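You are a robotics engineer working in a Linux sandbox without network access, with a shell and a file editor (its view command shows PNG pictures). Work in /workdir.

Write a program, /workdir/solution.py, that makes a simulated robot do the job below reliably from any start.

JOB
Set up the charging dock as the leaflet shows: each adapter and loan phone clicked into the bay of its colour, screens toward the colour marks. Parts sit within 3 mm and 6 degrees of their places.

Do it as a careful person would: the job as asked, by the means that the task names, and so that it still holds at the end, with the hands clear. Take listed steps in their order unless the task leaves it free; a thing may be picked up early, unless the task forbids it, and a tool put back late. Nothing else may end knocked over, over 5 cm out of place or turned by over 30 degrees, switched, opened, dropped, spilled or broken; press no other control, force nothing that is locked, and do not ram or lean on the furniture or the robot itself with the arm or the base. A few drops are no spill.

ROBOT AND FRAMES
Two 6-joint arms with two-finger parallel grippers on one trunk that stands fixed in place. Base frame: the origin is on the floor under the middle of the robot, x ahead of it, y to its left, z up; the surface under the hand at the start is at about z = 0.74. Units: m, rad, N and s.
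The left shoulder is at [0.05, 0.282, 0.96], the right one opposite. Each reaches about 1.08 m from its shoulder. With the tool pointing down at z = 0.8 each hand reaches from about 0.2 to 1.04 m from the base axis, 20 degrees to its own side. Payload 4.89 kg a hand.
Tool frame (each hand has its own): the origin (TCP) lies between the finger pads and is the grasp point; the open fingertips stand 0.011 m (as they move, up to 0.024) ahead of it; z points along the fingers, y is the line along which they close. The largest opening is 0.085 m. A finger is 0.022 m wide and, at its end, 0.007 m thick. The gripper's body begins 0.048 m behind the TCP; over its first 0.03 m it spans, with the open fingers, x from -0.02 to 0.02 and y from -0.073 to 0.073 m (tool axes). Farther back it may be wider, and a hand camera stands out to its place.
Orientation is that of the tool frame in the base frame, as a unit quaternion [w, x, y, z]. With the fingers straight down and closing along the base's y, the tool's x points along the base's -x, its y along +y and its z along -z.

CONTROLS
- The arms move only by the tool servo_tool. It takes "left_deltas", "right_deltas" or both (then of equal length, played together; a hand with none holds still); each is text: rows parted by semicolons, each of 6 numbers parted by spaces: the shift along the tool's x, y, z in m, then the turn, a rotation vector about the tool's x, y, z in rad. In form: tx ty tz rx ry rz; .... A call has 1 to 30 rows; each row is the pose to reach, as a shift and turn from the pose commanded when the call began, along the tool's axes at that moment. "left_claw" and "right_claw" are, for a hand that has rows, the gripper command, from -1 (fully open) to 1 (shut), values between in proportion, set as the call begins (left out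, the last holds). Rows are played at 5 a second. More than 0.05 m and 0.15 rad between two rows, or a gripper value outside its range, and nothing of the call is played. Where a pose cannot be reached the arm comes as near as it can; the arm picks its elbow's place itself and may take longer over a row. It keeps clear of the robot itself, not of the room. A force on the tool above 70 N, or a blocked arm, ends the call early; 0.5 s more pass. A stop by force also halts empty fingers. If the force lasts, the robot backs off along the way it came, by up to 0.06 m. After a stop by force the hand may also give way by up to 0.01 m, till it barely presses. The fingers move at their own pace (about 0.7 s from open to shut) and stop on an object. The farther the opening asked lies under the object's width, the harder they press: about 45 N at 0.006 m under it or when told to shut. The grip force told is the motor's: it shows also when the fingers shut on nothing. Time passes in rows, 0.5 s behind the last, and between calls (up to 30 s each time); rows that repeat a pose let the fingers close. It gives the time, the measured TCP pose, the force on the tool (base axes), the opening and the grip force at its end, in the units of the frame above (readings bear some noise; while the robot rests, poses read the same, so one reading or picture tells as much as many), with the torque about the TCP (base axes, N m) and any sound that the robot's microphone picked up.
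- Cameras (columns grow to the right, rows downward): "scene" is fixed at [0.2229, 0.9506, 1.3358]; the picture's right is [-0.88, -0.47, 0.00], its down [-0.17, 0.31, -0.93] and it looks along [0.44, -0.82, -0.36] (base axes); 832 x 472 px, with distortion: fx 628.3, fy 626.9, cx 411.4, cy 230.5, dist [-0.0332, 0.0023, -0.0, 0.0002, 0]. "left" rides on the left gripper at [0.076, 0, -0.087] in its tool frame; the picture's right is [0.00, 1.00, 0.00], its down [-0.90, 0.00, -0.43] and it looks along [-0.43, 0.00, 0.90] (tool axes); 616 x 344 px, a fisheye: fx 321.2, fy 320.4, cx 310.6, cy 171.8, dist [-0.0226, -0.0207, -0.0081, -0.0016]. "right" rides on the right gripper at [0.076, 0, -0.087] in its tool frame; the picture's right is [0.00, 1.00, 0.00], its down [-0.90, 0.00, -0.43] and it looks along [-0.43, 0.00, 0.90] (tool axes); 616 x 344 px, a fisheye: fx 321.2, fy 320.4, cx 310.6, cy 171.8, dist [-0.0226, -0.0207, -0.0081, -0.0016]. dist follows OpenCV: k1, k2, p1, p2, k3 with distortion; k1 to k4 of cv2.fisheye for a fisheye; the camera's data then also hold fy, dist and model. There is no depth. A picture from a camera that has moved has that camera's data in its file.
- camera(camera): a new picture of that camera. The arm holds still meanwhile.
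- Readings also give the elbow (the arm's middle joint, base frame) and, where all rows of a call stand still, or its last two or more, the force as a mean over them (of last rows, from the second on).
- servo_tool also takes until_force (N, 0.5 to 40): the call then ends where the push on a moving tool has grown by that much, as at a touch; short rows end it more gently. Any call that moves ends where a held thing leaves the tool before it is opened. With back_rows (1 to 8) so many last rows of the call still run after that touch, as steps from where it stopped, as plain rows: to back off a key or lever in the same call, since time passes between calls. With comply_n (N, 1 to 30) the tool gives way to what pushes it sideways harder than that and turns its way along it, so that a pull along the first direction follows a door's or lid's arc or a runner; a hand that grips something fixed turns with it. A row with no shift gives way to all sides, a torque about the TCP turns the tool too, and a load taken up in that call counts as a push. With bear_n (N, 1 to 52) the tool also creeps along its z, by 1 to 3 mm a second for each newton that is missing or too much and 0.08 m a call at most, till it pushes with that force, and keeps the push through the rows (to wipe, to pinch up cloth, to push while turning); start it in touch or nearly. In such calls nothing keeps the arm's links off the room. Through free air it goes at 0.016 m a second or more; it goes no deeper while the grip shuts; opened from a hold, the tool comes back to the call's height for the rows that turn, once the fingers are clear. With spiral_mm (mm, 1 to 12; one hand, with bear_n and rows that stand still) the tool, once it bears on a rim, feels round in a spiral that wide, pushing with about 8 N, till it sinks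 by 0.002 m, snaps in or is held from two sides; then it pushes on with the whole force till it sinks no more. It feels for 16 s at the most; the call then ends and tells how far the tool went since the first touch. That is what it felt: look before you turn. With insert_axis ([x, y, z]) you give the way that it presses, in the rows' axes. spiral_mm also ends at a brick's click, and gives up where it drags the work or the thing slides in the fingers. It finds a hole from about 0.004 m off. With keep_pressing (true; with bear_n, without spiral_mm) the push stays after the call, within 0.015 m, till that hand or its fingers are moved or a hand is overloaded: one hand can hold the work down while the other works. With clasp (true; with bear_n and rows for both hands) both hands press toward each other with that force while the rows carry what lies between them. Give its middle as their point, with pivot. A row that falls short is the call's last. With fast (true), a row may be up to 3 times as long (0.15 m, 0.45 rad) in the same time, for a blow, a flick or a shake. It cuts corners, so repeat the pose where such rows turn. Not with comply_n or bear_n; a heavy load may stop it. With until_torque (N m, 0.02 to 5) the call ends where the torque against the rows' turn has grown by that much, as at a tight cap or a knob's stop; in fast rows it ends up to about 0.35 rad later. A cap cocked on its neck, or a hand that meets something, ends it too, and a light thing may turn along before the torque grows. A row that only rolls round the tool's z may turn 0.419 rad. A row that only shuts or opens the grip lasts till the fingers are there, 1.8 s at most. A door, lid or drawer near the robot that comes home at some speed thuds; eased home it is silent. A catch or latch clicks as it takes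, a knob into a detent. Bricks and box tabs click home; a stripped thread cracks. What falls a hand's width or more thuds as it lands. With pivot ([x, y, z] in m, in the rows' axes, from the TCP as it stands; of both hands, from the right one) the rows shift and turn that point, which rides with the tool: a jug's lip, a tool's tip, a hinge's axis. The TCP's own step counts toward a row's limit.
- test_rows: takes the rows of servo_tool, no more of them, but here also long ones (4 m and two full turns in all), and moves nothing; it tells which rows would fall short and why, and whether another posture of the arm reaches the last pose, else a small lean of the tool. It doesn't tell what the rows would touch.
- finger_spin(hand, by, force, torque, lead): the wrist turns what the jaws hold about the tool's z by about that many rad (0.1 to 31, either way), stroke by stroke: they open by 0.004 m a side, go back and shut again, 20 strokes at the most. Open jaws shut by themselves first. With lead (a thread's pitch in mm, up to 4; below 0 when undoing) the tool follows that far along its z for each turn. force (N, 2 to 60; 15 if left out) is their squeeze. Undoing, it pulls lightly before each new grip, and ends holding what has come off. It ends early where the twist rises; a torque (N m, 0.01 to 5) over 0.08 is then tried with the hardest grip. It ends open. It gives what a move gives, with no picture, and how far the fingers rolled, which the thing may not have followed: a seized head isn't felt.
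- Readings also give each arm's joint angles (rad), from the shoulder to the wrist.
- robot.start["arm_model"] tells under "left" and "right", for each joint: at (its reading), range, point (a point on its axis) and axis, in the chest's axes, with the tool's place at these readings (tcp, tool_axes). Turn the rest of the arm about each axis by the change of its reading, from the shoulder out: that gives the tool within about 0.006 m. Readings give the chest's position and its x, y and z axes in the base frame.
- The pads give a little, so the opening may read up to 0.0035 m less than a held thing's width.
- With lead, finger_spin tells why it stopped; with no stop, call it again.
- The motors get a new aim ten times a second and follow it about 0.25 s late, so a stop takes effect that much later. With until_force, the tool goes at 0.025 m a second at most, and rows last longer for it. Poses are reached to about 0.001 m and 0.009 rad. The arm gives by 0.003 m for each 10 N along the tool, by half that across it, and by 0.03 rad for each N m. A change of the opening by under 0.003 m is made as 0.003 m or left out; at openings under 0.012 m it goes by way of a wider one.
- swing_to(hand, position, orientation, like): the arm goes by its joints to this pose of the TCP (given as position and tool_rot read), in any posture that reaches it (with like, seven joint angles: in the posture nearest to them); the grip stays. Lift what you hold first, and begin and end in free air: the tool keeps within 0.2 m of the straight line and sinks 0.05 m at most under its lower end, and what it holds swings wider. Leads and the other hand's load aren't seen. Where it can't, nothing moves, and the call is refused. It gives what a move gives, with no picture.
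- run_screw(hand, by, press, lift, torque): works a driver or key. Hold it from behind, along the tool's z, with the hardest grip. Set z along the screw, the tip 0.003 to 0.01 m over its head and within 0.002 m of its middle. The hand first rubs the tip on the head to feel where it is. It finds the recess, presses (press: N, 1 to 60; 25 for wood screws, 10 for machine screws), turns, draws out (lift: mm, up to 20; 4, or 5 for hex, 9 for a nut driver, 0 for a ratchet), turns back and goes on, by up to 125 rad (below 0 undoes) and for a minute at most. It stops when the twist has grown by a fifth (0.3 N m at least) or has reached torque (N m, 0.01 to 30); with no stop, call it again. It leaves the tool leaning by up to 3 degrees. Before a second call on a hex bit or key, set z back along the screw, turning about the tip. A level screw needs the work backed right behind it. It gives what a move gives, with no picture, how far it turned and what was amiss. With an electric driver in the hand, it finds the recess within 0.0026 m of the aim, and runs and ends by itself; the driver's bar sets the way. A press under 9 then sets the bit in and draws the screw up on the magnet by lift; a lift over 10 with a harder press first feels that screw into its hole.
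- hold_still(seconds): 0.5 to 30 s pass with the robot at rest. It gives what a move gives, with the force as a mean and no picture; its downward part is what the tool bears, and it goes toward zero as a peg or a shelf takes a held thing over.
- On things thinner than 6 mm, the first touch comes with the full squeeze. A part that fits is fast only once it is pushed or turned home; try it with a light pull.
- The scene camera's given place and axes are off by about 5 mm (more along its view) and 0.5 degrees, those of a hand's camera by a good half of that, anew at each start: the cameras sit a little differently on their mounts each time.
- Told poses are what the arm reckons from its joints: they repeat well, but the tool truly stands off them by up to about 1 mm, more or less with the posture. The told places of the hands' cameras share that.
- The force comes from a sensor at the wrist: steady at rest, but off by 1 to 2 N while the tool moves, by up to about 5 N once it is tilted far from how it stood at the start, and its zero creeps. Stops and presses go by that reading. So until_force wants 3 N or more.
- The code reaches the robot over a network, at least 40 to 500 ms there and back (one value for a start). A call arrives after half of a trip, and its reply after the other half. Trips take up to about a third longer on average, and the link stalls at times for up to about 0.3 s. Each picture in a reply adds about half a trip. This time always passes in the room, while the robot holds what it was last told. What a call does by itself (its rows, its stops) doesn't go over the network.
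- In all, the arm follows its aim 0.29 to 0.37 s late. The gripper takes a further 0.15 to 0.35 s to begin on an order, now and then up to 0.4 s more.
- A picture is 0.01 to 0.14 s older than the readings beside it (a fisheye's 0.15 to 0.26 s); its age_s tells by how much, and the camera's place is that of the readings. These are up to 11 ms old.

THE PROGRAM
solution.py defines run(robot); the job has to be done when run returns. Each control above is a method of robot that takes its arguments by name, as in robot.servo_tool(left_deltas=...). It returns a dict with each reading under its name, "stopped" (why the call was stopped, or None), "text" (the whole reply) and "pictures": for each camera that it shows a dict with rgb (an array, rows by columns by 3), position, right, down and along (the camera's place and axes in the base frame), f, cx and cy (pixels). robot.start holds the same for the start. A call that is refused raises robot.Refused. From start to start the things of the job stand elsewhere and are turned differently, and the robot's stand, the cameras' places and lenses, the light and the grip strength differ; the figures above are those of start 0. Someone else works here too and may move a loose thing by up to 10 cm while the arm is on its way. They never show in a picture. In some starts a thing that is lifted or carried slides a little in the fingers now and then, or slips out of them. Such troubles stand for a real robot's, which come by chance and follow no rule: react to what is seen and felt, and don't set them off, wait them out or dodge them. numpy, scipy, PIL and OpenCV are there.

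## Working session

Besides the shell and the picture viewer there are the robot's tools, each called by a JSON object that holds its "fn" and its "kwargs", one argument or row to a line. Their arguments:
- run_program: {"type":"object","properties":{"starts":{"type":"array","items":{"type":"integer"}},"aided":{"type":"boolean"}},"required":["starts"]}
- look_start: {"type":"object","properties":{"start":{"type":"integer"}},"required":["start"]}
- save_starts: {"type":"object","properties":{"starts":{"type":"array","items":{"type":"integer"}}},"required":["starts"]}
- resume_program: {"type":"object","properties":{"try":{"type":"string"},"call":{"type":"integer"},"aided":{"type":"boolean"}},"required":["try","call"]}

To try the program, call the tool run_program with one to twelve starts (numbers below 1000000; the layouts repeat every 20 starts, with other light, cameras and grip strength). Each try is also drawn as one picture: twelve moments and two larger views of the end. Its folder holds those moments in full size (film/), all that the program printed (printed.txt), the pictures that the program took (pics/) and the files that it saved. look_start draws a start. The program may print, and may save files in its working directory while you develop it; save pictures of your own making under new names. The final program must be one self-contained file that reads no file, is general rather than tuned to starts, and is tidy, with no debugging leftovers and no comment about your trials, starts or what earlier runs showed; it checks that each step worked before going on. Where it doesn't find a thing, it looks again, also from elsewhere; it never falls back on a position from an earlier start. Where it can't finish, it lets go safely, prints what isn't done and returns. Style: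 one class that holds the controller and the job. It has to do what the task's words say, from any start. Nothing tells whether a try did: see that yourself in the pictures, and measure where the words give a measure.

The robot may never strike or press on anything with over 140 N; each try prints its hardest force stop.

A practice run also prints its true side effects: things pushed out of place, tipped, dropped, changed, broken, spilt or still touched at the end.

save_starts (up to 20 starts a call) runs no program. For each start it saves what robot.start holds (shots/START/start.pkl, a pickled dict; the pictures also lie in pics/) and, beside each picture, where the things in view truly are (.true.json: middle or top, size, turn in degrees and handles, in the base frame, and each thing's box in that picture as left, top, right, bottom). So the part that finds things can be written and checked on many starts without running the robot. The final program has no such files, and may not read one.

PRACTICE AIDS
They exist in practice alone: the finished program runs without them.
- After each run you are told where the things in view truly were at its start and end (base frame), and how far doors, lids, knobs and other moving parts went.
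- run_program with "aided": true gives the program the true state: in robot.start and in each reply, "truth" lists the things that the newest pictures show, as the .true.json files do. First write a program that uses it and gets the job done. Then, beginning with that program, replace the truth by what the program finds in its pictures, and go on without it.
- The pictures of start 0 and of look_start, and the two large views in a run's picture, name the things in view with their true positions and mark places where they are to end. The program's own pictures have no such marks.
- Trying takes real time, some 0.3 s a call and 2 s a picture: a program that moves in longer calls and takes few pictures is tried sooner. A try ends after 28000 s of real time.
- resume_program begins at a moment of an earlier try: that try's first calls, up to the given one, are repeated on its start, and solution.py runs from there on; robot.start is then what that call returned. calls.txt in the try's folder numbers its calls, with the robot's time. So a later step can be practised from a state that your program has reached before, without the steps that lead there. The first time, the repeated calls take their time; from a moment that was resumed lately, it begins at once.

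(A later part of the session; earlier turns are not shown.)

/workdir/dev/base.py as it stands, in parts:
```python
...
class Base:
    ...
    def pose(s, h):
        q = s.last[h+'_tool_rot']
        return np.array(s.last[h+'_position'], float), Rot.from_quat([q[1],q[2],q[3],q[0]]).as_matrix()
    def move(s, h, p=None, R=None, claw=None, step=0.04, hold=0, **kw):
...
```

View /workdir/dev/a.png

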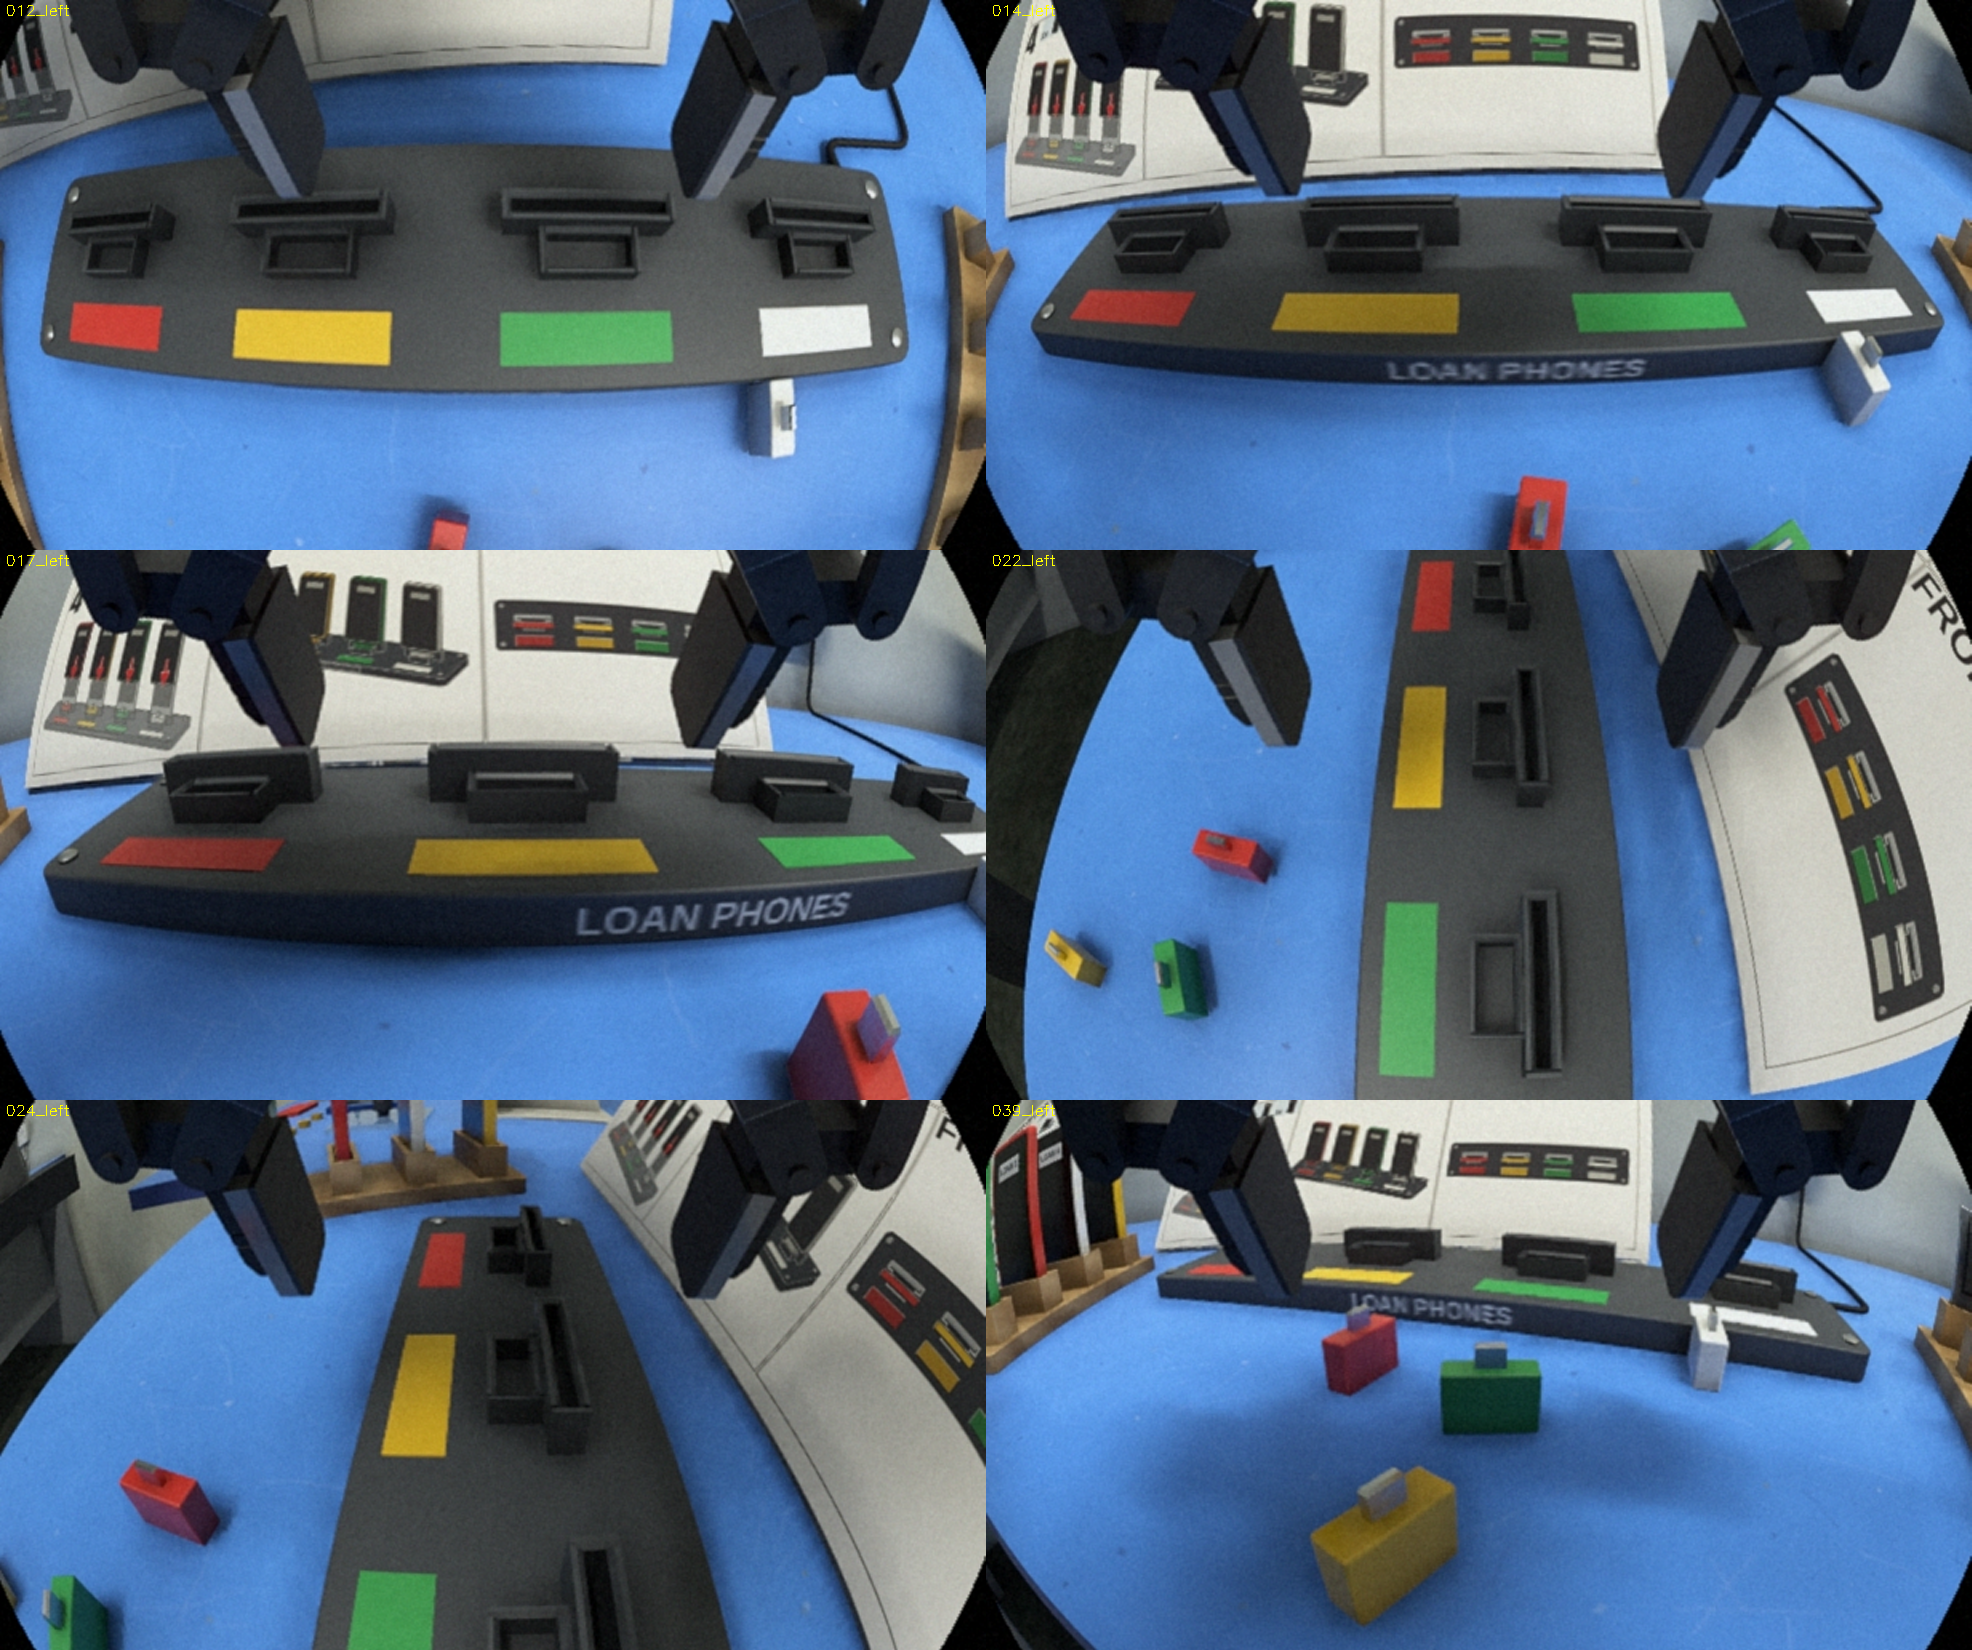

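View /workdir/dev/b.png

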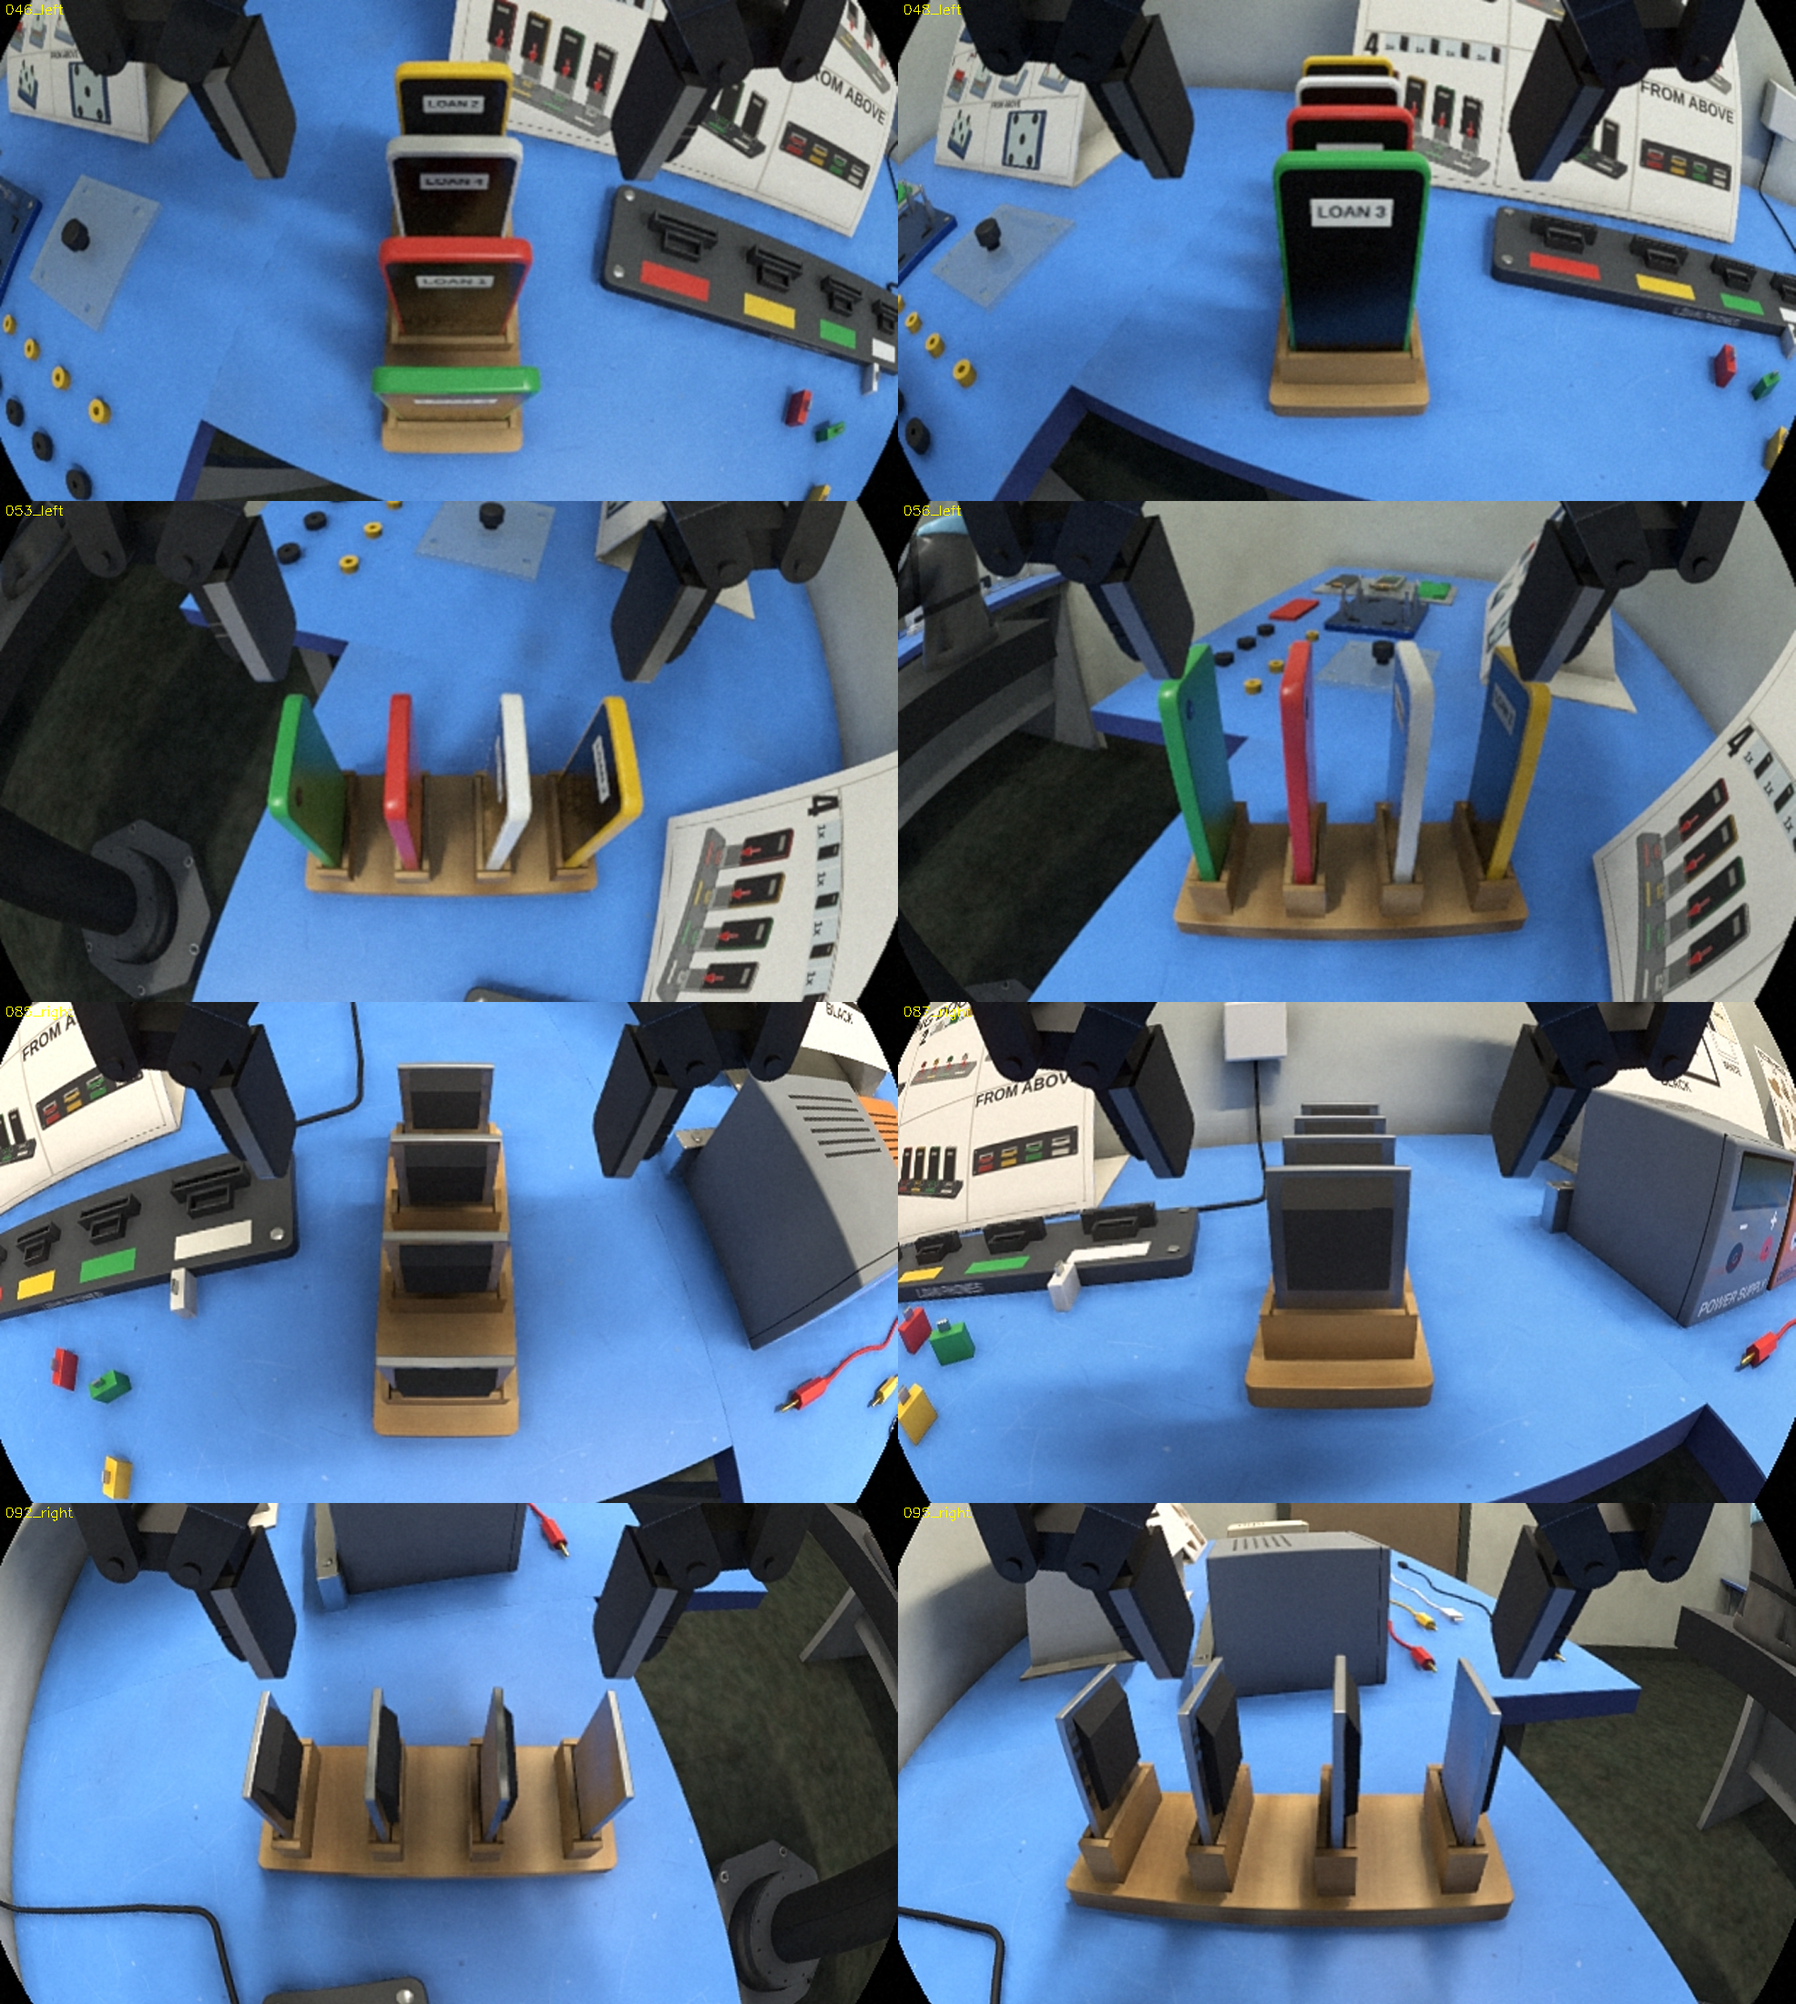

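```bash
cd /workdir; cat > dev/vis0.py <<'E'
import numpy as np, cv2, pickle
from scipy.spatial.transform import Rotation as Rot
from scipy.optimize import least_squares
from scipy.ndimage import map_coordinates
def rot(v): return Rot.from_rotvec(v).as_matrix()
class View:
    def __init__(s,p):
        s.rgb=p['rgb']; s.img=p['rgb'].astype(np.float32)
        M=np.array([p['right'],p['down'],p['along']],float).T
        u,_,vt=np.linalg.svd(M); s.R0=u@vt; s.p0=np.array(p['position'],float)
        s.f=np.array([p['f'],p['fy']]); s.c=np.array([p['cx'],p['cy']]); s.k=np.array(p['dist'])
        s.cal=np.zeros(9)
    def frame(s,cal=None):
        cal=s.cal if cal is None else cal
        return s.p0+s.R0@cal[:3], s.R0@rot(cal[3:6])
    def project(s,X,cal=None):
        cal=s.cal if cal is None else cal
        p,R=s.frame(cal); q=(np.asarray(X)-p)@R
        r=np.hypot(q[...,0],q[...,1])+1e-12; t=np.arctan2(r,q[...,2]); t2=np.minimum(t,1.25)**2
        td=t*(1+t2*(s.k[0]+t2*(s.k[1]+t2*(s.k[2]+t2*s.k[3]))))
        return q[...,:2]*(td/r)[...,None]*s.f*(1+cal[6])+s.c+cal[7:9]
    def rays(s,uv):
        m=(np.asarray(uv,float)-s.c-s.cal[7:9])/(s.f*(1+s.cal[6])); td=np.hypot(m[...,0],m[...,1])+1e-12; t=td.copy()
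        for _ in range(12):
            t2=np.minimum(t,1.25)**2; t=td/(1+t2*(s.k[0]+t2*(s.k[1]+t2*(s.k[2]+t2*s.k[3]))))
        d=np.concatenate([m*(np.sin(t)/td)[...,None],np.cos(t)[...,None]],-1)
        return d@s.frame()[1].T
    def onz(s,uv,z):
        d=s.rays(uv); p=s.frame()[0]
        return p+d*((z-p[2])/d[...,2])[...,None]
    def sample(s,uv):
        uv=np.asarray(uv)
        return np.stack([map_coordinates(s.img[...,c],[uv[...,1],uv[...,0]],order=1,mode='nearest') for c in range(3)],-1)
    def ok(s,uv):
        u,v=uv[...,0],uv[...,1]
        m=(u>6)&(u<609)&(v>6)&(v<337)&(np.hypot(u-s.c[0],v-s.c[1])<305)
        return m&~((v>212)&(np.abs(u-s.c[0])>92))
    def edges(s,X,T,w):
        uv=s.project(X); t=s.project(X+T*1e-4)-uv; t/=np.linalg.norm(t,axis=1)[:,None]
        n=np.c_[t[:,1],-t[:,0]]
        o=np.arange(-w-2,w+2.01,0.25)
        P=np.mean([s.sample(uv[:,None]+n[:,None]*o[None,:,None]+t[:,None]*k) for k in (-1,0,1)],0)
        g=np.linalg.norm(P[:,4:]-P[:,:-4],axis=2); oo=o[2:-2]
        i=np.argmax(g*(np.abs(oo)<=w),1); pk=g[np.arange(len(g)),i]
        W=np.maximum(g-0.4*pk[:,None],0)*(np.abs(oo[None]-oo[i][:,None])<=2)
        off=(W*oo).sum(1)/(W.sum(1)+1e-9)
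        return uv+n*off[:,None],n,pk*s.ok(uv)
E
cat > dev/cal0.py <<'E'
import sys; sys.path.insert(0,'dev')
from vis0 import *
np.set_printoptions(precision=4,suppress=True,linewidth=170)
log=pickle.load(open('runs/004_start12/log.pkl','rb'))
out={}
for hand in('left','right'):
    V=[View(p) for t,h,p,r in log if t=='dock' and h==hand]
    RD=[r for t,h,p,r in log if t=='dock' and h==hand]
    for v,r in list(zip(V,RD))[:0]:
        q=r[hand+'_tool_rot']; R=Rot.from_quat(q[1:]+q[:1]).as_matrix()
        print(R.T@(v.p0-r[hand+'_position']),(R.T@v.R0).T.ravel())
    v=V[0]; hsv=cv2.cvtColor(v.rgb,cv2.COLOR_RGB2HSV)
    cs=[]
    for lo,hi in((18,32),(50,80)):
        m=((hsv[...,0]>lo)&(hsv[...,0]<hi)&(hsv[...,1]>110)&(hsv[...,2]>130)).astype(np.uint8)
        n,l,st,c=cv2.connectedComponentsWithStats(m); cs.append(v.onz(c[1+np.argmax(st[1:,4])],0.754))
    print(cs)
    d=cs[0]-cs[1]
    # x,y,z,yaw,pitch,L,W,bias, tiltx,tilty, cal(9)
    x=np.r_[(cs[0]+cs[1])/2,np.arctan2(-d[0],d[1]),np.linalg.norm(d),0.052,0.016,0,0,0,np.zeros(9)]
    U=[];T=[]
    for b in (-1.5,-.5,.5,1.5):
        for a in np.linspace(-.44,.44,12): U+=[(b,.5,a),(b,-.5,a)]; T+=[(0,1,0),(0,-1,0)]
        for a in np.linspace(-.33,.33,5): U+=[(b,a,.5),(b,a,-.5)]; T+=[(-1,0,0),(1,0,0)]
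    U=np.array(U);T=np.array(T,float)
    def pts(x):
        R=rot([0,0,x[3]])@rot([x[8],x[9],0]); return np.c_[U[:,1]*x[6],U[:,0]*x[4]+U[:,2]*x[5],0*U[:,0]]@R.T+x[:3],T@R.T
    for it,(w,free) in enumerate([(10,0),(8,0),(5,0),(3,0),(2,0),(2,1)]):
        X,TT=pts(x); obs=[]
        for v in V:
            v.cal=x[10:]; e,n,pk=v.edges(X,TT,w); obs.append((e,n,pk>20))
        def res(x,sep=False):
            X,_=pts(x)
            r=[((v.project(X[m],x[10:])-e[m])*n[m]).sum(1)+x[7] for v,(e,n,m) in zip(V,obs)]
            if sep: return r
            return np.concatenate(r+[x[16:]*np.array([1e5,1e3,1e3])*(1-free)])
        x=least_squares(res,x,loss='soft_l1',f_scale=0.5,x_scale='jac').x
        if it>=4:
            print(hand,x[:10],'\n',x[10:16]*1000,x[16:],'\n',np.array([np.sqrt(np.mean(r**2)) for r in res(x,True)]))
            out[hand,free]=x
    # per view pose residual
    X,_=pts(x)
    for v,(e,n,m) in zip(V,obs):
        f=lambda d:((v.project(X[m]+d,x[10:])-e[m])*n[m]).sum(1)+x[7]
        d=least_squares(f,np.zeros(3),loss='soft_l1',f_scale=.3,x_scale=1e-3).x; print(d*1000,np.std(f(d)))
pickle.dump(out,open('dev/cal12.pkl','wb'))
E
python3 dev/cal0.py
```

```text
[array([0.7874, 0.0407, 0.754 ]), array([ 0.7878, -0.0481,  0.754 ])]
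left [ 0.7892 -0.0004  0.7544 -0.0013  0.088   0.0542  0.0162 -0.1408  0.0008 -0.001 ] 
 [ 2.3531  0.8443  5.6134 -2.3912  1.1492  2.6015] [-0. -0.  0.] 
 [0.4687 0.2567 0.2025 0.3327 0.1951 0.3507 0.176  0.3613 0.5035 0.4643 0.0994 0.4225 0.2905]
left [ 0.7892 -0.0004  0.7544 -0.0013  0.088   0.0542  0.0162 -0.1678  0.0007 -0.0005] 
 [ 2.3593  0.8571  5.8821 -2.3987  0.517   2.5836] [-0.0013 -0.1904  0.0231] 
 [0.4694 0.254  0.1978 0.3354 0.1978 0.3456 0.1759 0.3551 0.514  0.4664 0.1019 0.414  0.2883]
[ 0.0846 -0.4986  0.4008] 0.21728855528540325
[ 0.1635 -0.0831 -0.0857] 0.14813668122903345
[-0.0683 -0.0929 -0.0224] 0.1425161046739503
[-0.1808  0.1079  0.4652] 0.16694092755378412
[ 0.16    0.1602 -0.1163] 0.11764061617424636
[-0.101  -0.015  -0.0242] 0.3132958857015058
[ 0.0867  0.0979 -0.0209] 0.10100965102318106
[ 0.1345  0.1937 -0.2895] 0.2375914935057128
[-0.3619  0.7208 -0.6297] 0.15430939303157615
[-0.1658 -0.4441 -0.8545] 0.1788015894493788
[ 0.0355 -0.019   0.0313] 0.0777113084870948
[-0.1257  0.3904  0.1798] 0.20887189272638165
[0.2245 0.1903 0.4505] 0.22606994112782636
[array([0.7904, 0.0434, 0.754 ]), array([ 0.7908, -0.0431,  0.754 ])]
right [ 0.7893  0.0009  0.7549  0.0018  0.0881  0.0542  0.0161 -0.1257  0.0023 -0.0073] 
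 [-0.6477 -0.5552 -2.4954  0.8092  5.288   0.3877] [-0.  0.  0.] 
 [0.193  0.2171 0.3043 0.2795 0.2278 0.2104 0.3136 0.1656 0.2143]
right [ 0.7893  0.0009  0.7549  0.0018  0.0881  0.0541  0.0161 -0.1616  0.0022 -0.0066] 
 [-0.7063 -0.567  -2.2353  0.9337  8.2203  0.4546] [-0.001   0.8156 -0.0456] 
 [0.1896 0.2115 0.3019 0.2819 0.2215 0.2119 0.3097 0.1717 0.2167]
[ 0.1123 -0.0074  0.0284] 0.13477965030208047
[0.0215 0.0775 0.2096] 0.1351862414876725
[ 0.0575 -0.0587  0.2867] 0.1700353566852422
[-0.1581  0.0748 -0.0347] 0.14214531739291422
[-0.1691  0.1787  0.0458] 0.1194574484927208
[-0.0366  0.0389 -0.3466] 0.10107426173922193
[ 0.0381  0.0313 -0.5368] 0.20617157918638335
[ 0.0333 -0.2073 -0.1817] 0.07463040592845363
[-0.1122 -0.1612 -0.2598] 0.17412096462713197
```

```bash
cd /workdir; cat > dev/meas.py <<'E'
import sys; sys.path.insert(0,'dev')
from vis0 import *
np.set_printoptions(precision=4,suppress=True,linewidth=170)
log=pickle.load(open('runs/004_start12/log.pkl','rb'))
cal=pickle.load(open('dev/cal12.pkl','rb'))
U=[];T=[]
for b in (-1.5,-.5,.5,1.5):
    for a in np.linspace(-.44,.44,12): U+=[(b,.5,a),(b,-.5,a)]; T+=[(0,1,0),(0,-1,0)]
    for a in np.linspace(-.33,.33,5): U+=[(b,a,.5),(b,a,-.5)]; T+=[(-1,0,0),(1,0,0)]
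U=np.array(U);T=np.array(T,float)
M=np.c_[U[:,1]*.016,U[:,0]*.088+U[:,2]*.054,0*U[:,0]]
def dockviews(hand):
    x=cal[hand,0]; out=[]
    for t,h,p,r in log:
        if t!='dock' or h!=hand: continue
        v=View(p); v.cal=x[10:].copy()
        R=rot([0,0,x[3]])@rot([x[8],x[9],0])
        v.p0=R.T@(v.p0-x[:3]); v.R0=R.T@v.R0
        for it in range(2):
            e,n,pk=v.edges(M,T,2); m=pk>20
            f=lambda d:np.r_[((v.project(M[m],x[10:]+np.r_[d[:6],0,0,0])-e[m])*n[m]).sum(1)+d[6],d[3:6]*300]
            d=least_squares(f,np.zeros(7),loss='soft_l1',f_scale=.3,x_scale='jac').x
            v.cal=x[10:]+np.r_[d[:6],0,0,0]
        out.append(v)
    return out
def ortho(v,o,a,b,ra,rb,s=14,gain=1):
    A=np.arange(ra[0],ra[1],1/s);B=np.arange(rb[1],rb[0],-1/s)
    X=(np.array(o,float)+A[None,:,None]*np.array(a)+B[:,None,None]*np.array(b))/1000
    uv=v.project(X).astype(np.float32)
    im=cv2.remap(v.img,uv[...,0],uv[...,1],cv2.INTER_CUBIC)[...,::-1]
    im=np.clip(im*gain,0,255).astype(np.uint8).copy()
    for k in range(ra[0],ra[1]):
        u=int((k-ra[0])*s); cv2.line(im,(u,0),(u,12 if k%5==0 else 5),(0,255,255))
        if k%5==0:
            cv2.putText(im,str(k),(u-8,25),0,.4,(0,255,255))
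            for j in range(rb[0],rb[1]):
                w=int((rb[1]-j)*s); cv2.circle(im,(u,w),1 if j%5==0 else 0,(0,0,255) if j%5==0 else (0,255,255),-1)
    for k in range(rb[0],rb[1]):
        u=int((rb[1]-k)*s); cv2.line(im,(0,u),(12 if k%5==0 else 5,u),(0,255,255))
        if k%5==0:
            cv2.putText(im,str(k),(14,u+4),0,.4,(0,255,255))
            for j in range(ra[0],ra[1]):
                if j%5: cv2.circle(im,(int((j-ra[0])*s),u),0,(0,255,255),-1)
    return im
if __name__=='__main__':
    V=dockviews('left')
    for v in V: print(v.frame()[0]*1000,v.cal[:6]*1000)
    a=ortho(V[7],[0,-44,9],[0,1,0],[1,0,0],(-33,33),(10,48),gain=2.5)
    b=ortho(V[7],[0,-44,14],[0,1,0],[1,0,0],(-33,33),(10,48),gain=2.5)
    c=ortho(V[5],[18,44,0],[0,1,0],[0,0,1],(-33,33),(-5,33),gain=3)
    d=ortho(V[5],[33,44,0],[0,1,0],[0,0,1],(-33,33),(-5,33),gain=3)
    e=ortho(V[1],[0,44,9],[0,1,0],[1,0,0],(-33,33),(10,48),gain=2.5)
    f=ortho(V[1],[0,44,14],[0,1,0],[1,0,0],(-33,33),(10,48),gain=2.5)
    cv2.imwrite('dev/a.png',np.vstack([np.hstack([a,b]),np.hstack([c,d]),np.hstack([e,f])]))
E
python3 dev/meas.py
```

```text
[-83.7508  13.2752 217.6242] [ 2.6021  0.5792  5.9426 -2.4958  1.8242  4.2982]
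[-48.2885  74.1652 145.6399] [ 2.4713  0.7678  5.5567 -2.2965  0.6148  3.1017]
[-48.4837 -46.7757 144.5792] [ 2.3705  0.896   5.6971 -2.4051  1.6227  3.0148]
[-22.3801 -14.1246 153.8283] [ 2.0743  0.8975  6.1196 -2.3393  1.9196  3.4372]
[-107.5493   12.4796   99.5869] [ 2.2717  0.8454  5.4662 -2.2936  0.7838  2.2293]
[-101.6131   54.251    52.9204] [ 2.4776  0.8966  5.875  -2.2246  0.5892  1.2723]
[-39.7235 -47.3436 171.9376] [ 2.324   0.6918  5.6284 -2.5811  1.2488  2.8857]
[ 19.8561 -63.2561 154.3927] [ 2.4393  0.2529  5.629  -5.3474  1.5856  1.1665]
[ 18.8739 -69.7547  93.9538] [ 2.1795  0.3689  5.1675 -5.4624  0.3231  3.0192]
[  19.9331 -115.3563  263.1656] [ 2.1191  1.3173  5.1568 -3.363   1.4408  1.9212]
[-35.7224  71.2711 171.5071] [ 2.3136  0.821   5.7553 -2.2462  1.1916  2.7959]
[ 23.8345  84.8773 154.0537] [ 2.4357  1.4976  6.0276 -0.6183  1.3245  2.3461]
[ 22.2294 136.9081 262.2627] [ 2.0468  0.8986  6.0349 -2.1144  1.4869  1.5741]
```

View /workdir/dev/a.png

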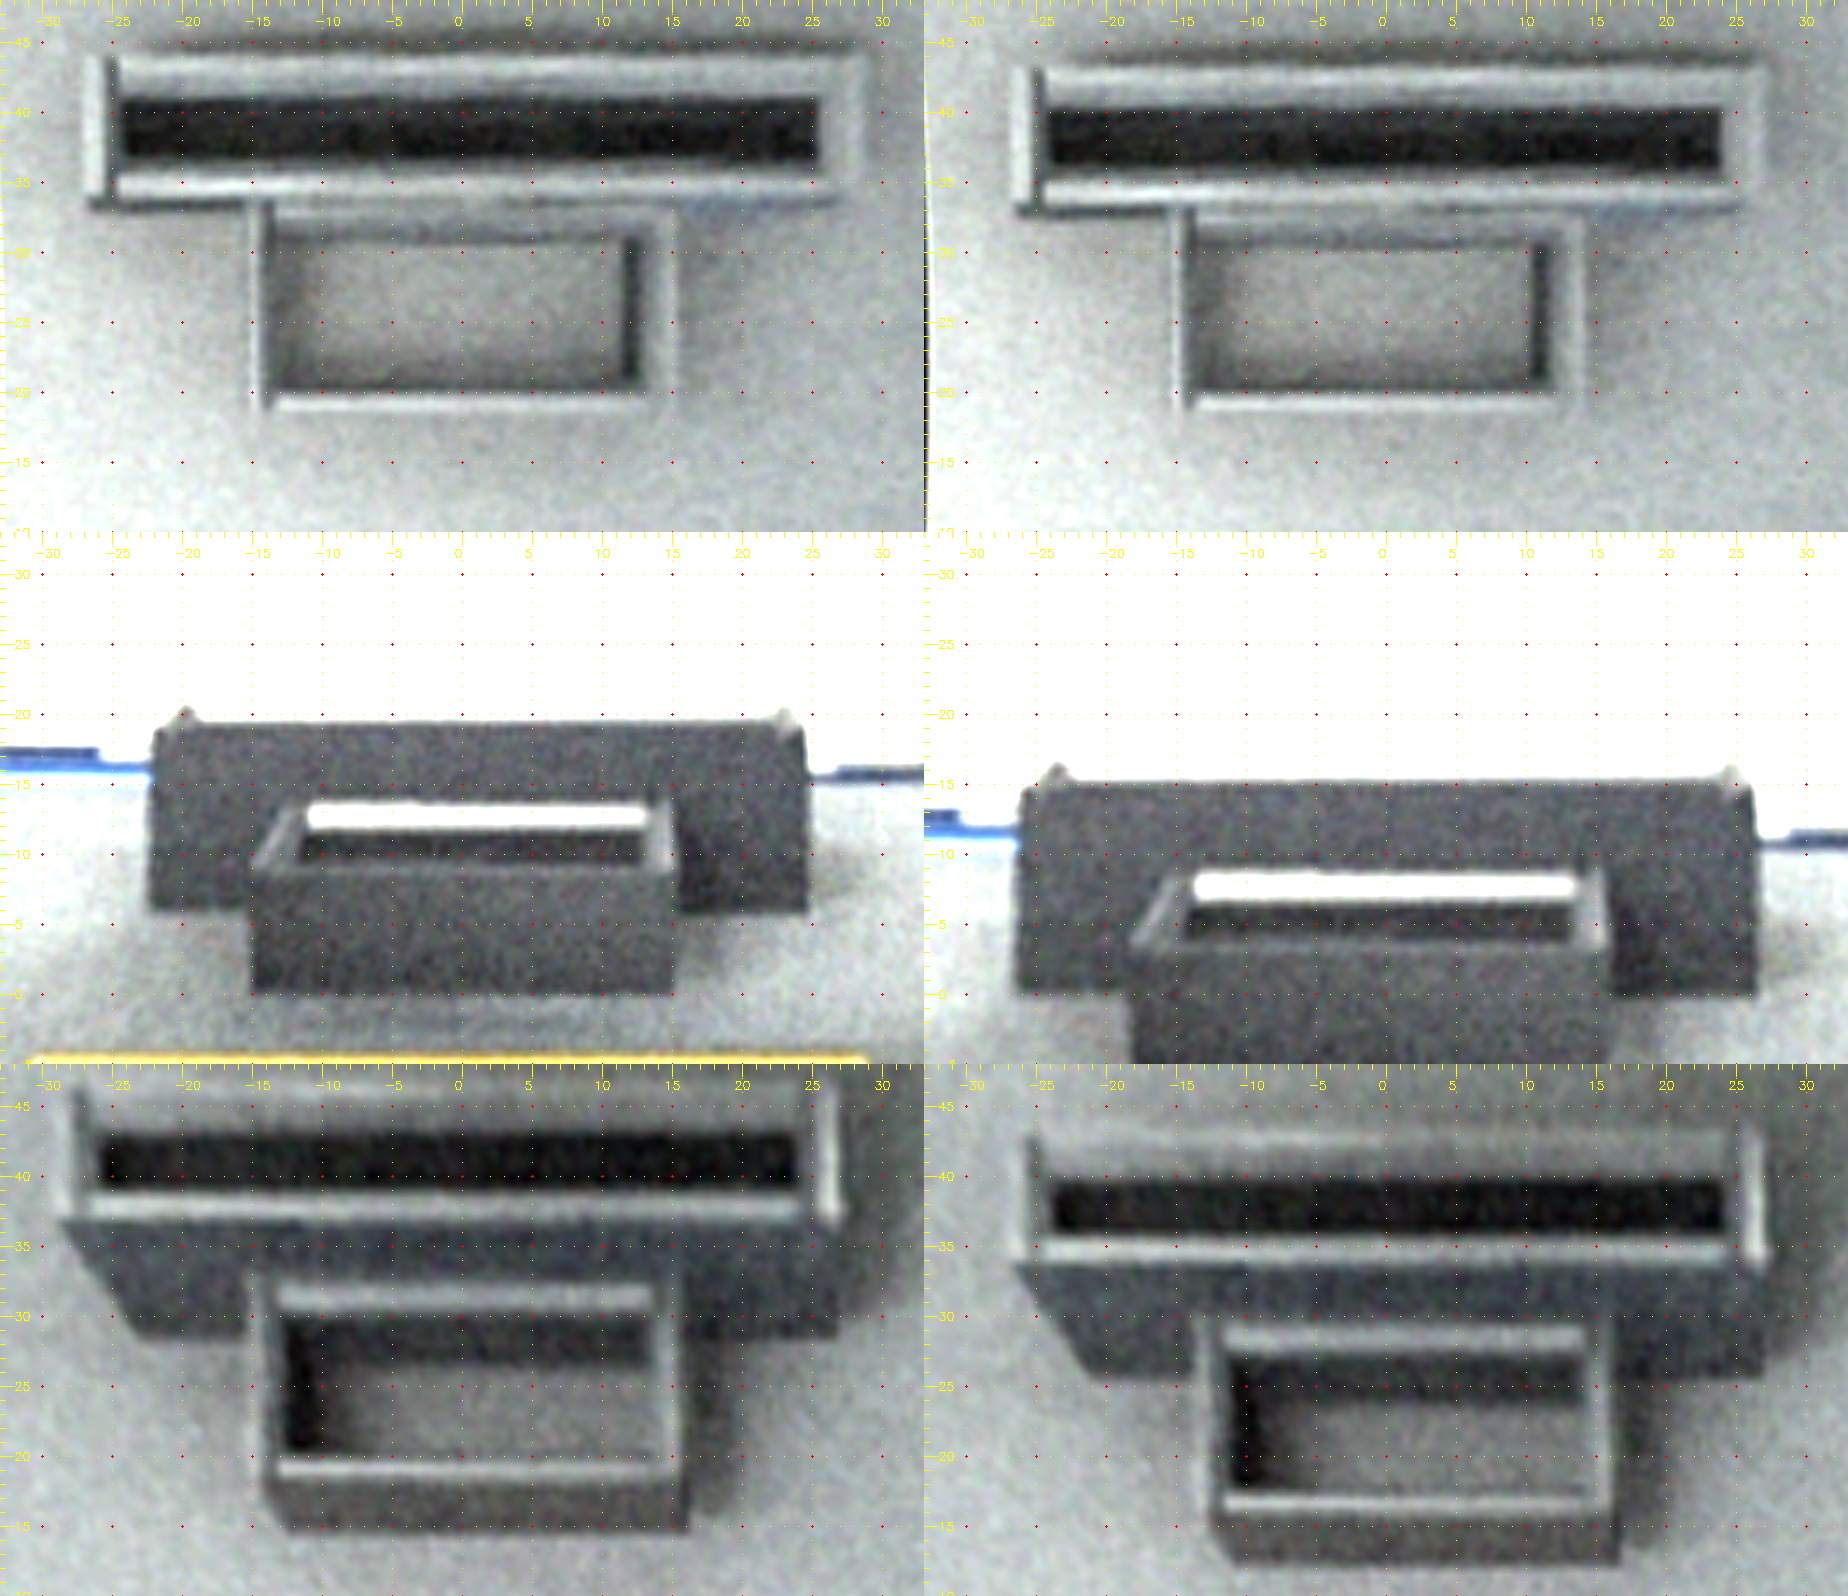

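```bash
cd /workdir; cat > dev/meas2.py <<'E'
import sys; sys.path.insert(0,'dev')
from meas import *
def views(tag,c,yaw):
    out=[]
    for t,h,p,r in log:
        if t!=tag: continue
        v=View(p); v.cal=cal[h,0][10:].copy(); R=rot([0,0,np.radians(yaw+90)])
        v.p0=R.T@(v.p0-c); v.R0=R.T@v.R0; out.append(v); print(tag,v.frame()[0]*1000)
    return out
A=views('adapter',[0.706,-0.048,0.74],-71)
a=ortho(A[1],[-5,0,0],[0,1,0],[0,0,1],(-22,22),(-8,32),gain=1.3)
b=ortho(A[0],[0,0,18],[0,1,0],[1,0,0],(-22,22),(-20,20),gain=1.3)
c=ortho(A[2],[0,0,18],[0,1,0],[1,0,0],(-22,22),(-20,20),gain=1.3)
B=views('rest',[0.675,-0.254,0.752],-102)
d=ortho(B[1],[0,0,0],[0,1,0],[0,0,1],(-30,30),(15,85),s=11,gain=1.5)
B=views('rest',[0.722,-0.263,0.752],-102)
e=ortho(B[4],[0,24,0],[1,0,0],[0,0,1],(-15,15),(15,85),s=11,gain=1.5)
P=views('phone',[0.664,0.254,0.752],-72)
f=ortho(P[1],[-4.5,0,0],[0,1,0],[0,0,1],(-39,39),(65,135),s=11,gain=1.3)
cv2.imwrite('dev/a.png',np.vstack([np.hstack([a,b,c]),np.hstack([d,e,f])]))
E
python3 dev/meas2.py
```

```text
adapter [-66.6375   2.6964 153.7817]
adapter [-119.1311    3.461    75.2415]
adapter [  2.4361  67.0105 153.6195]
rest [-31.2298   0.8131 232.4102]
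rest [-145.201    -0.6211  119.8338]
rest [-47.6285   1.5264 268.1179]
rest [ 70.4337  80.7856 231.4122]
rest [ 47.6336 146.9965 140.2829]
rest [-79.0739  -0.1554 232.4102]
rest [-193.0451   -1.5896  119.8338]
rest [-95.4726   0.5579 268.1179]
rest [ 22.5895  79.8171 231.4122]
rest [ -0.2106 146.028  140.2829]
phone [-26.0413   3.3372 275.5043]
phone [-150.5256    4.3608  197.9934]
phone [-34.6613   2.3707 292.3163]
phone [ 66.7889 -82.7862 292.6857]
phone [  65.2183 -180.1444  193.4729]
```

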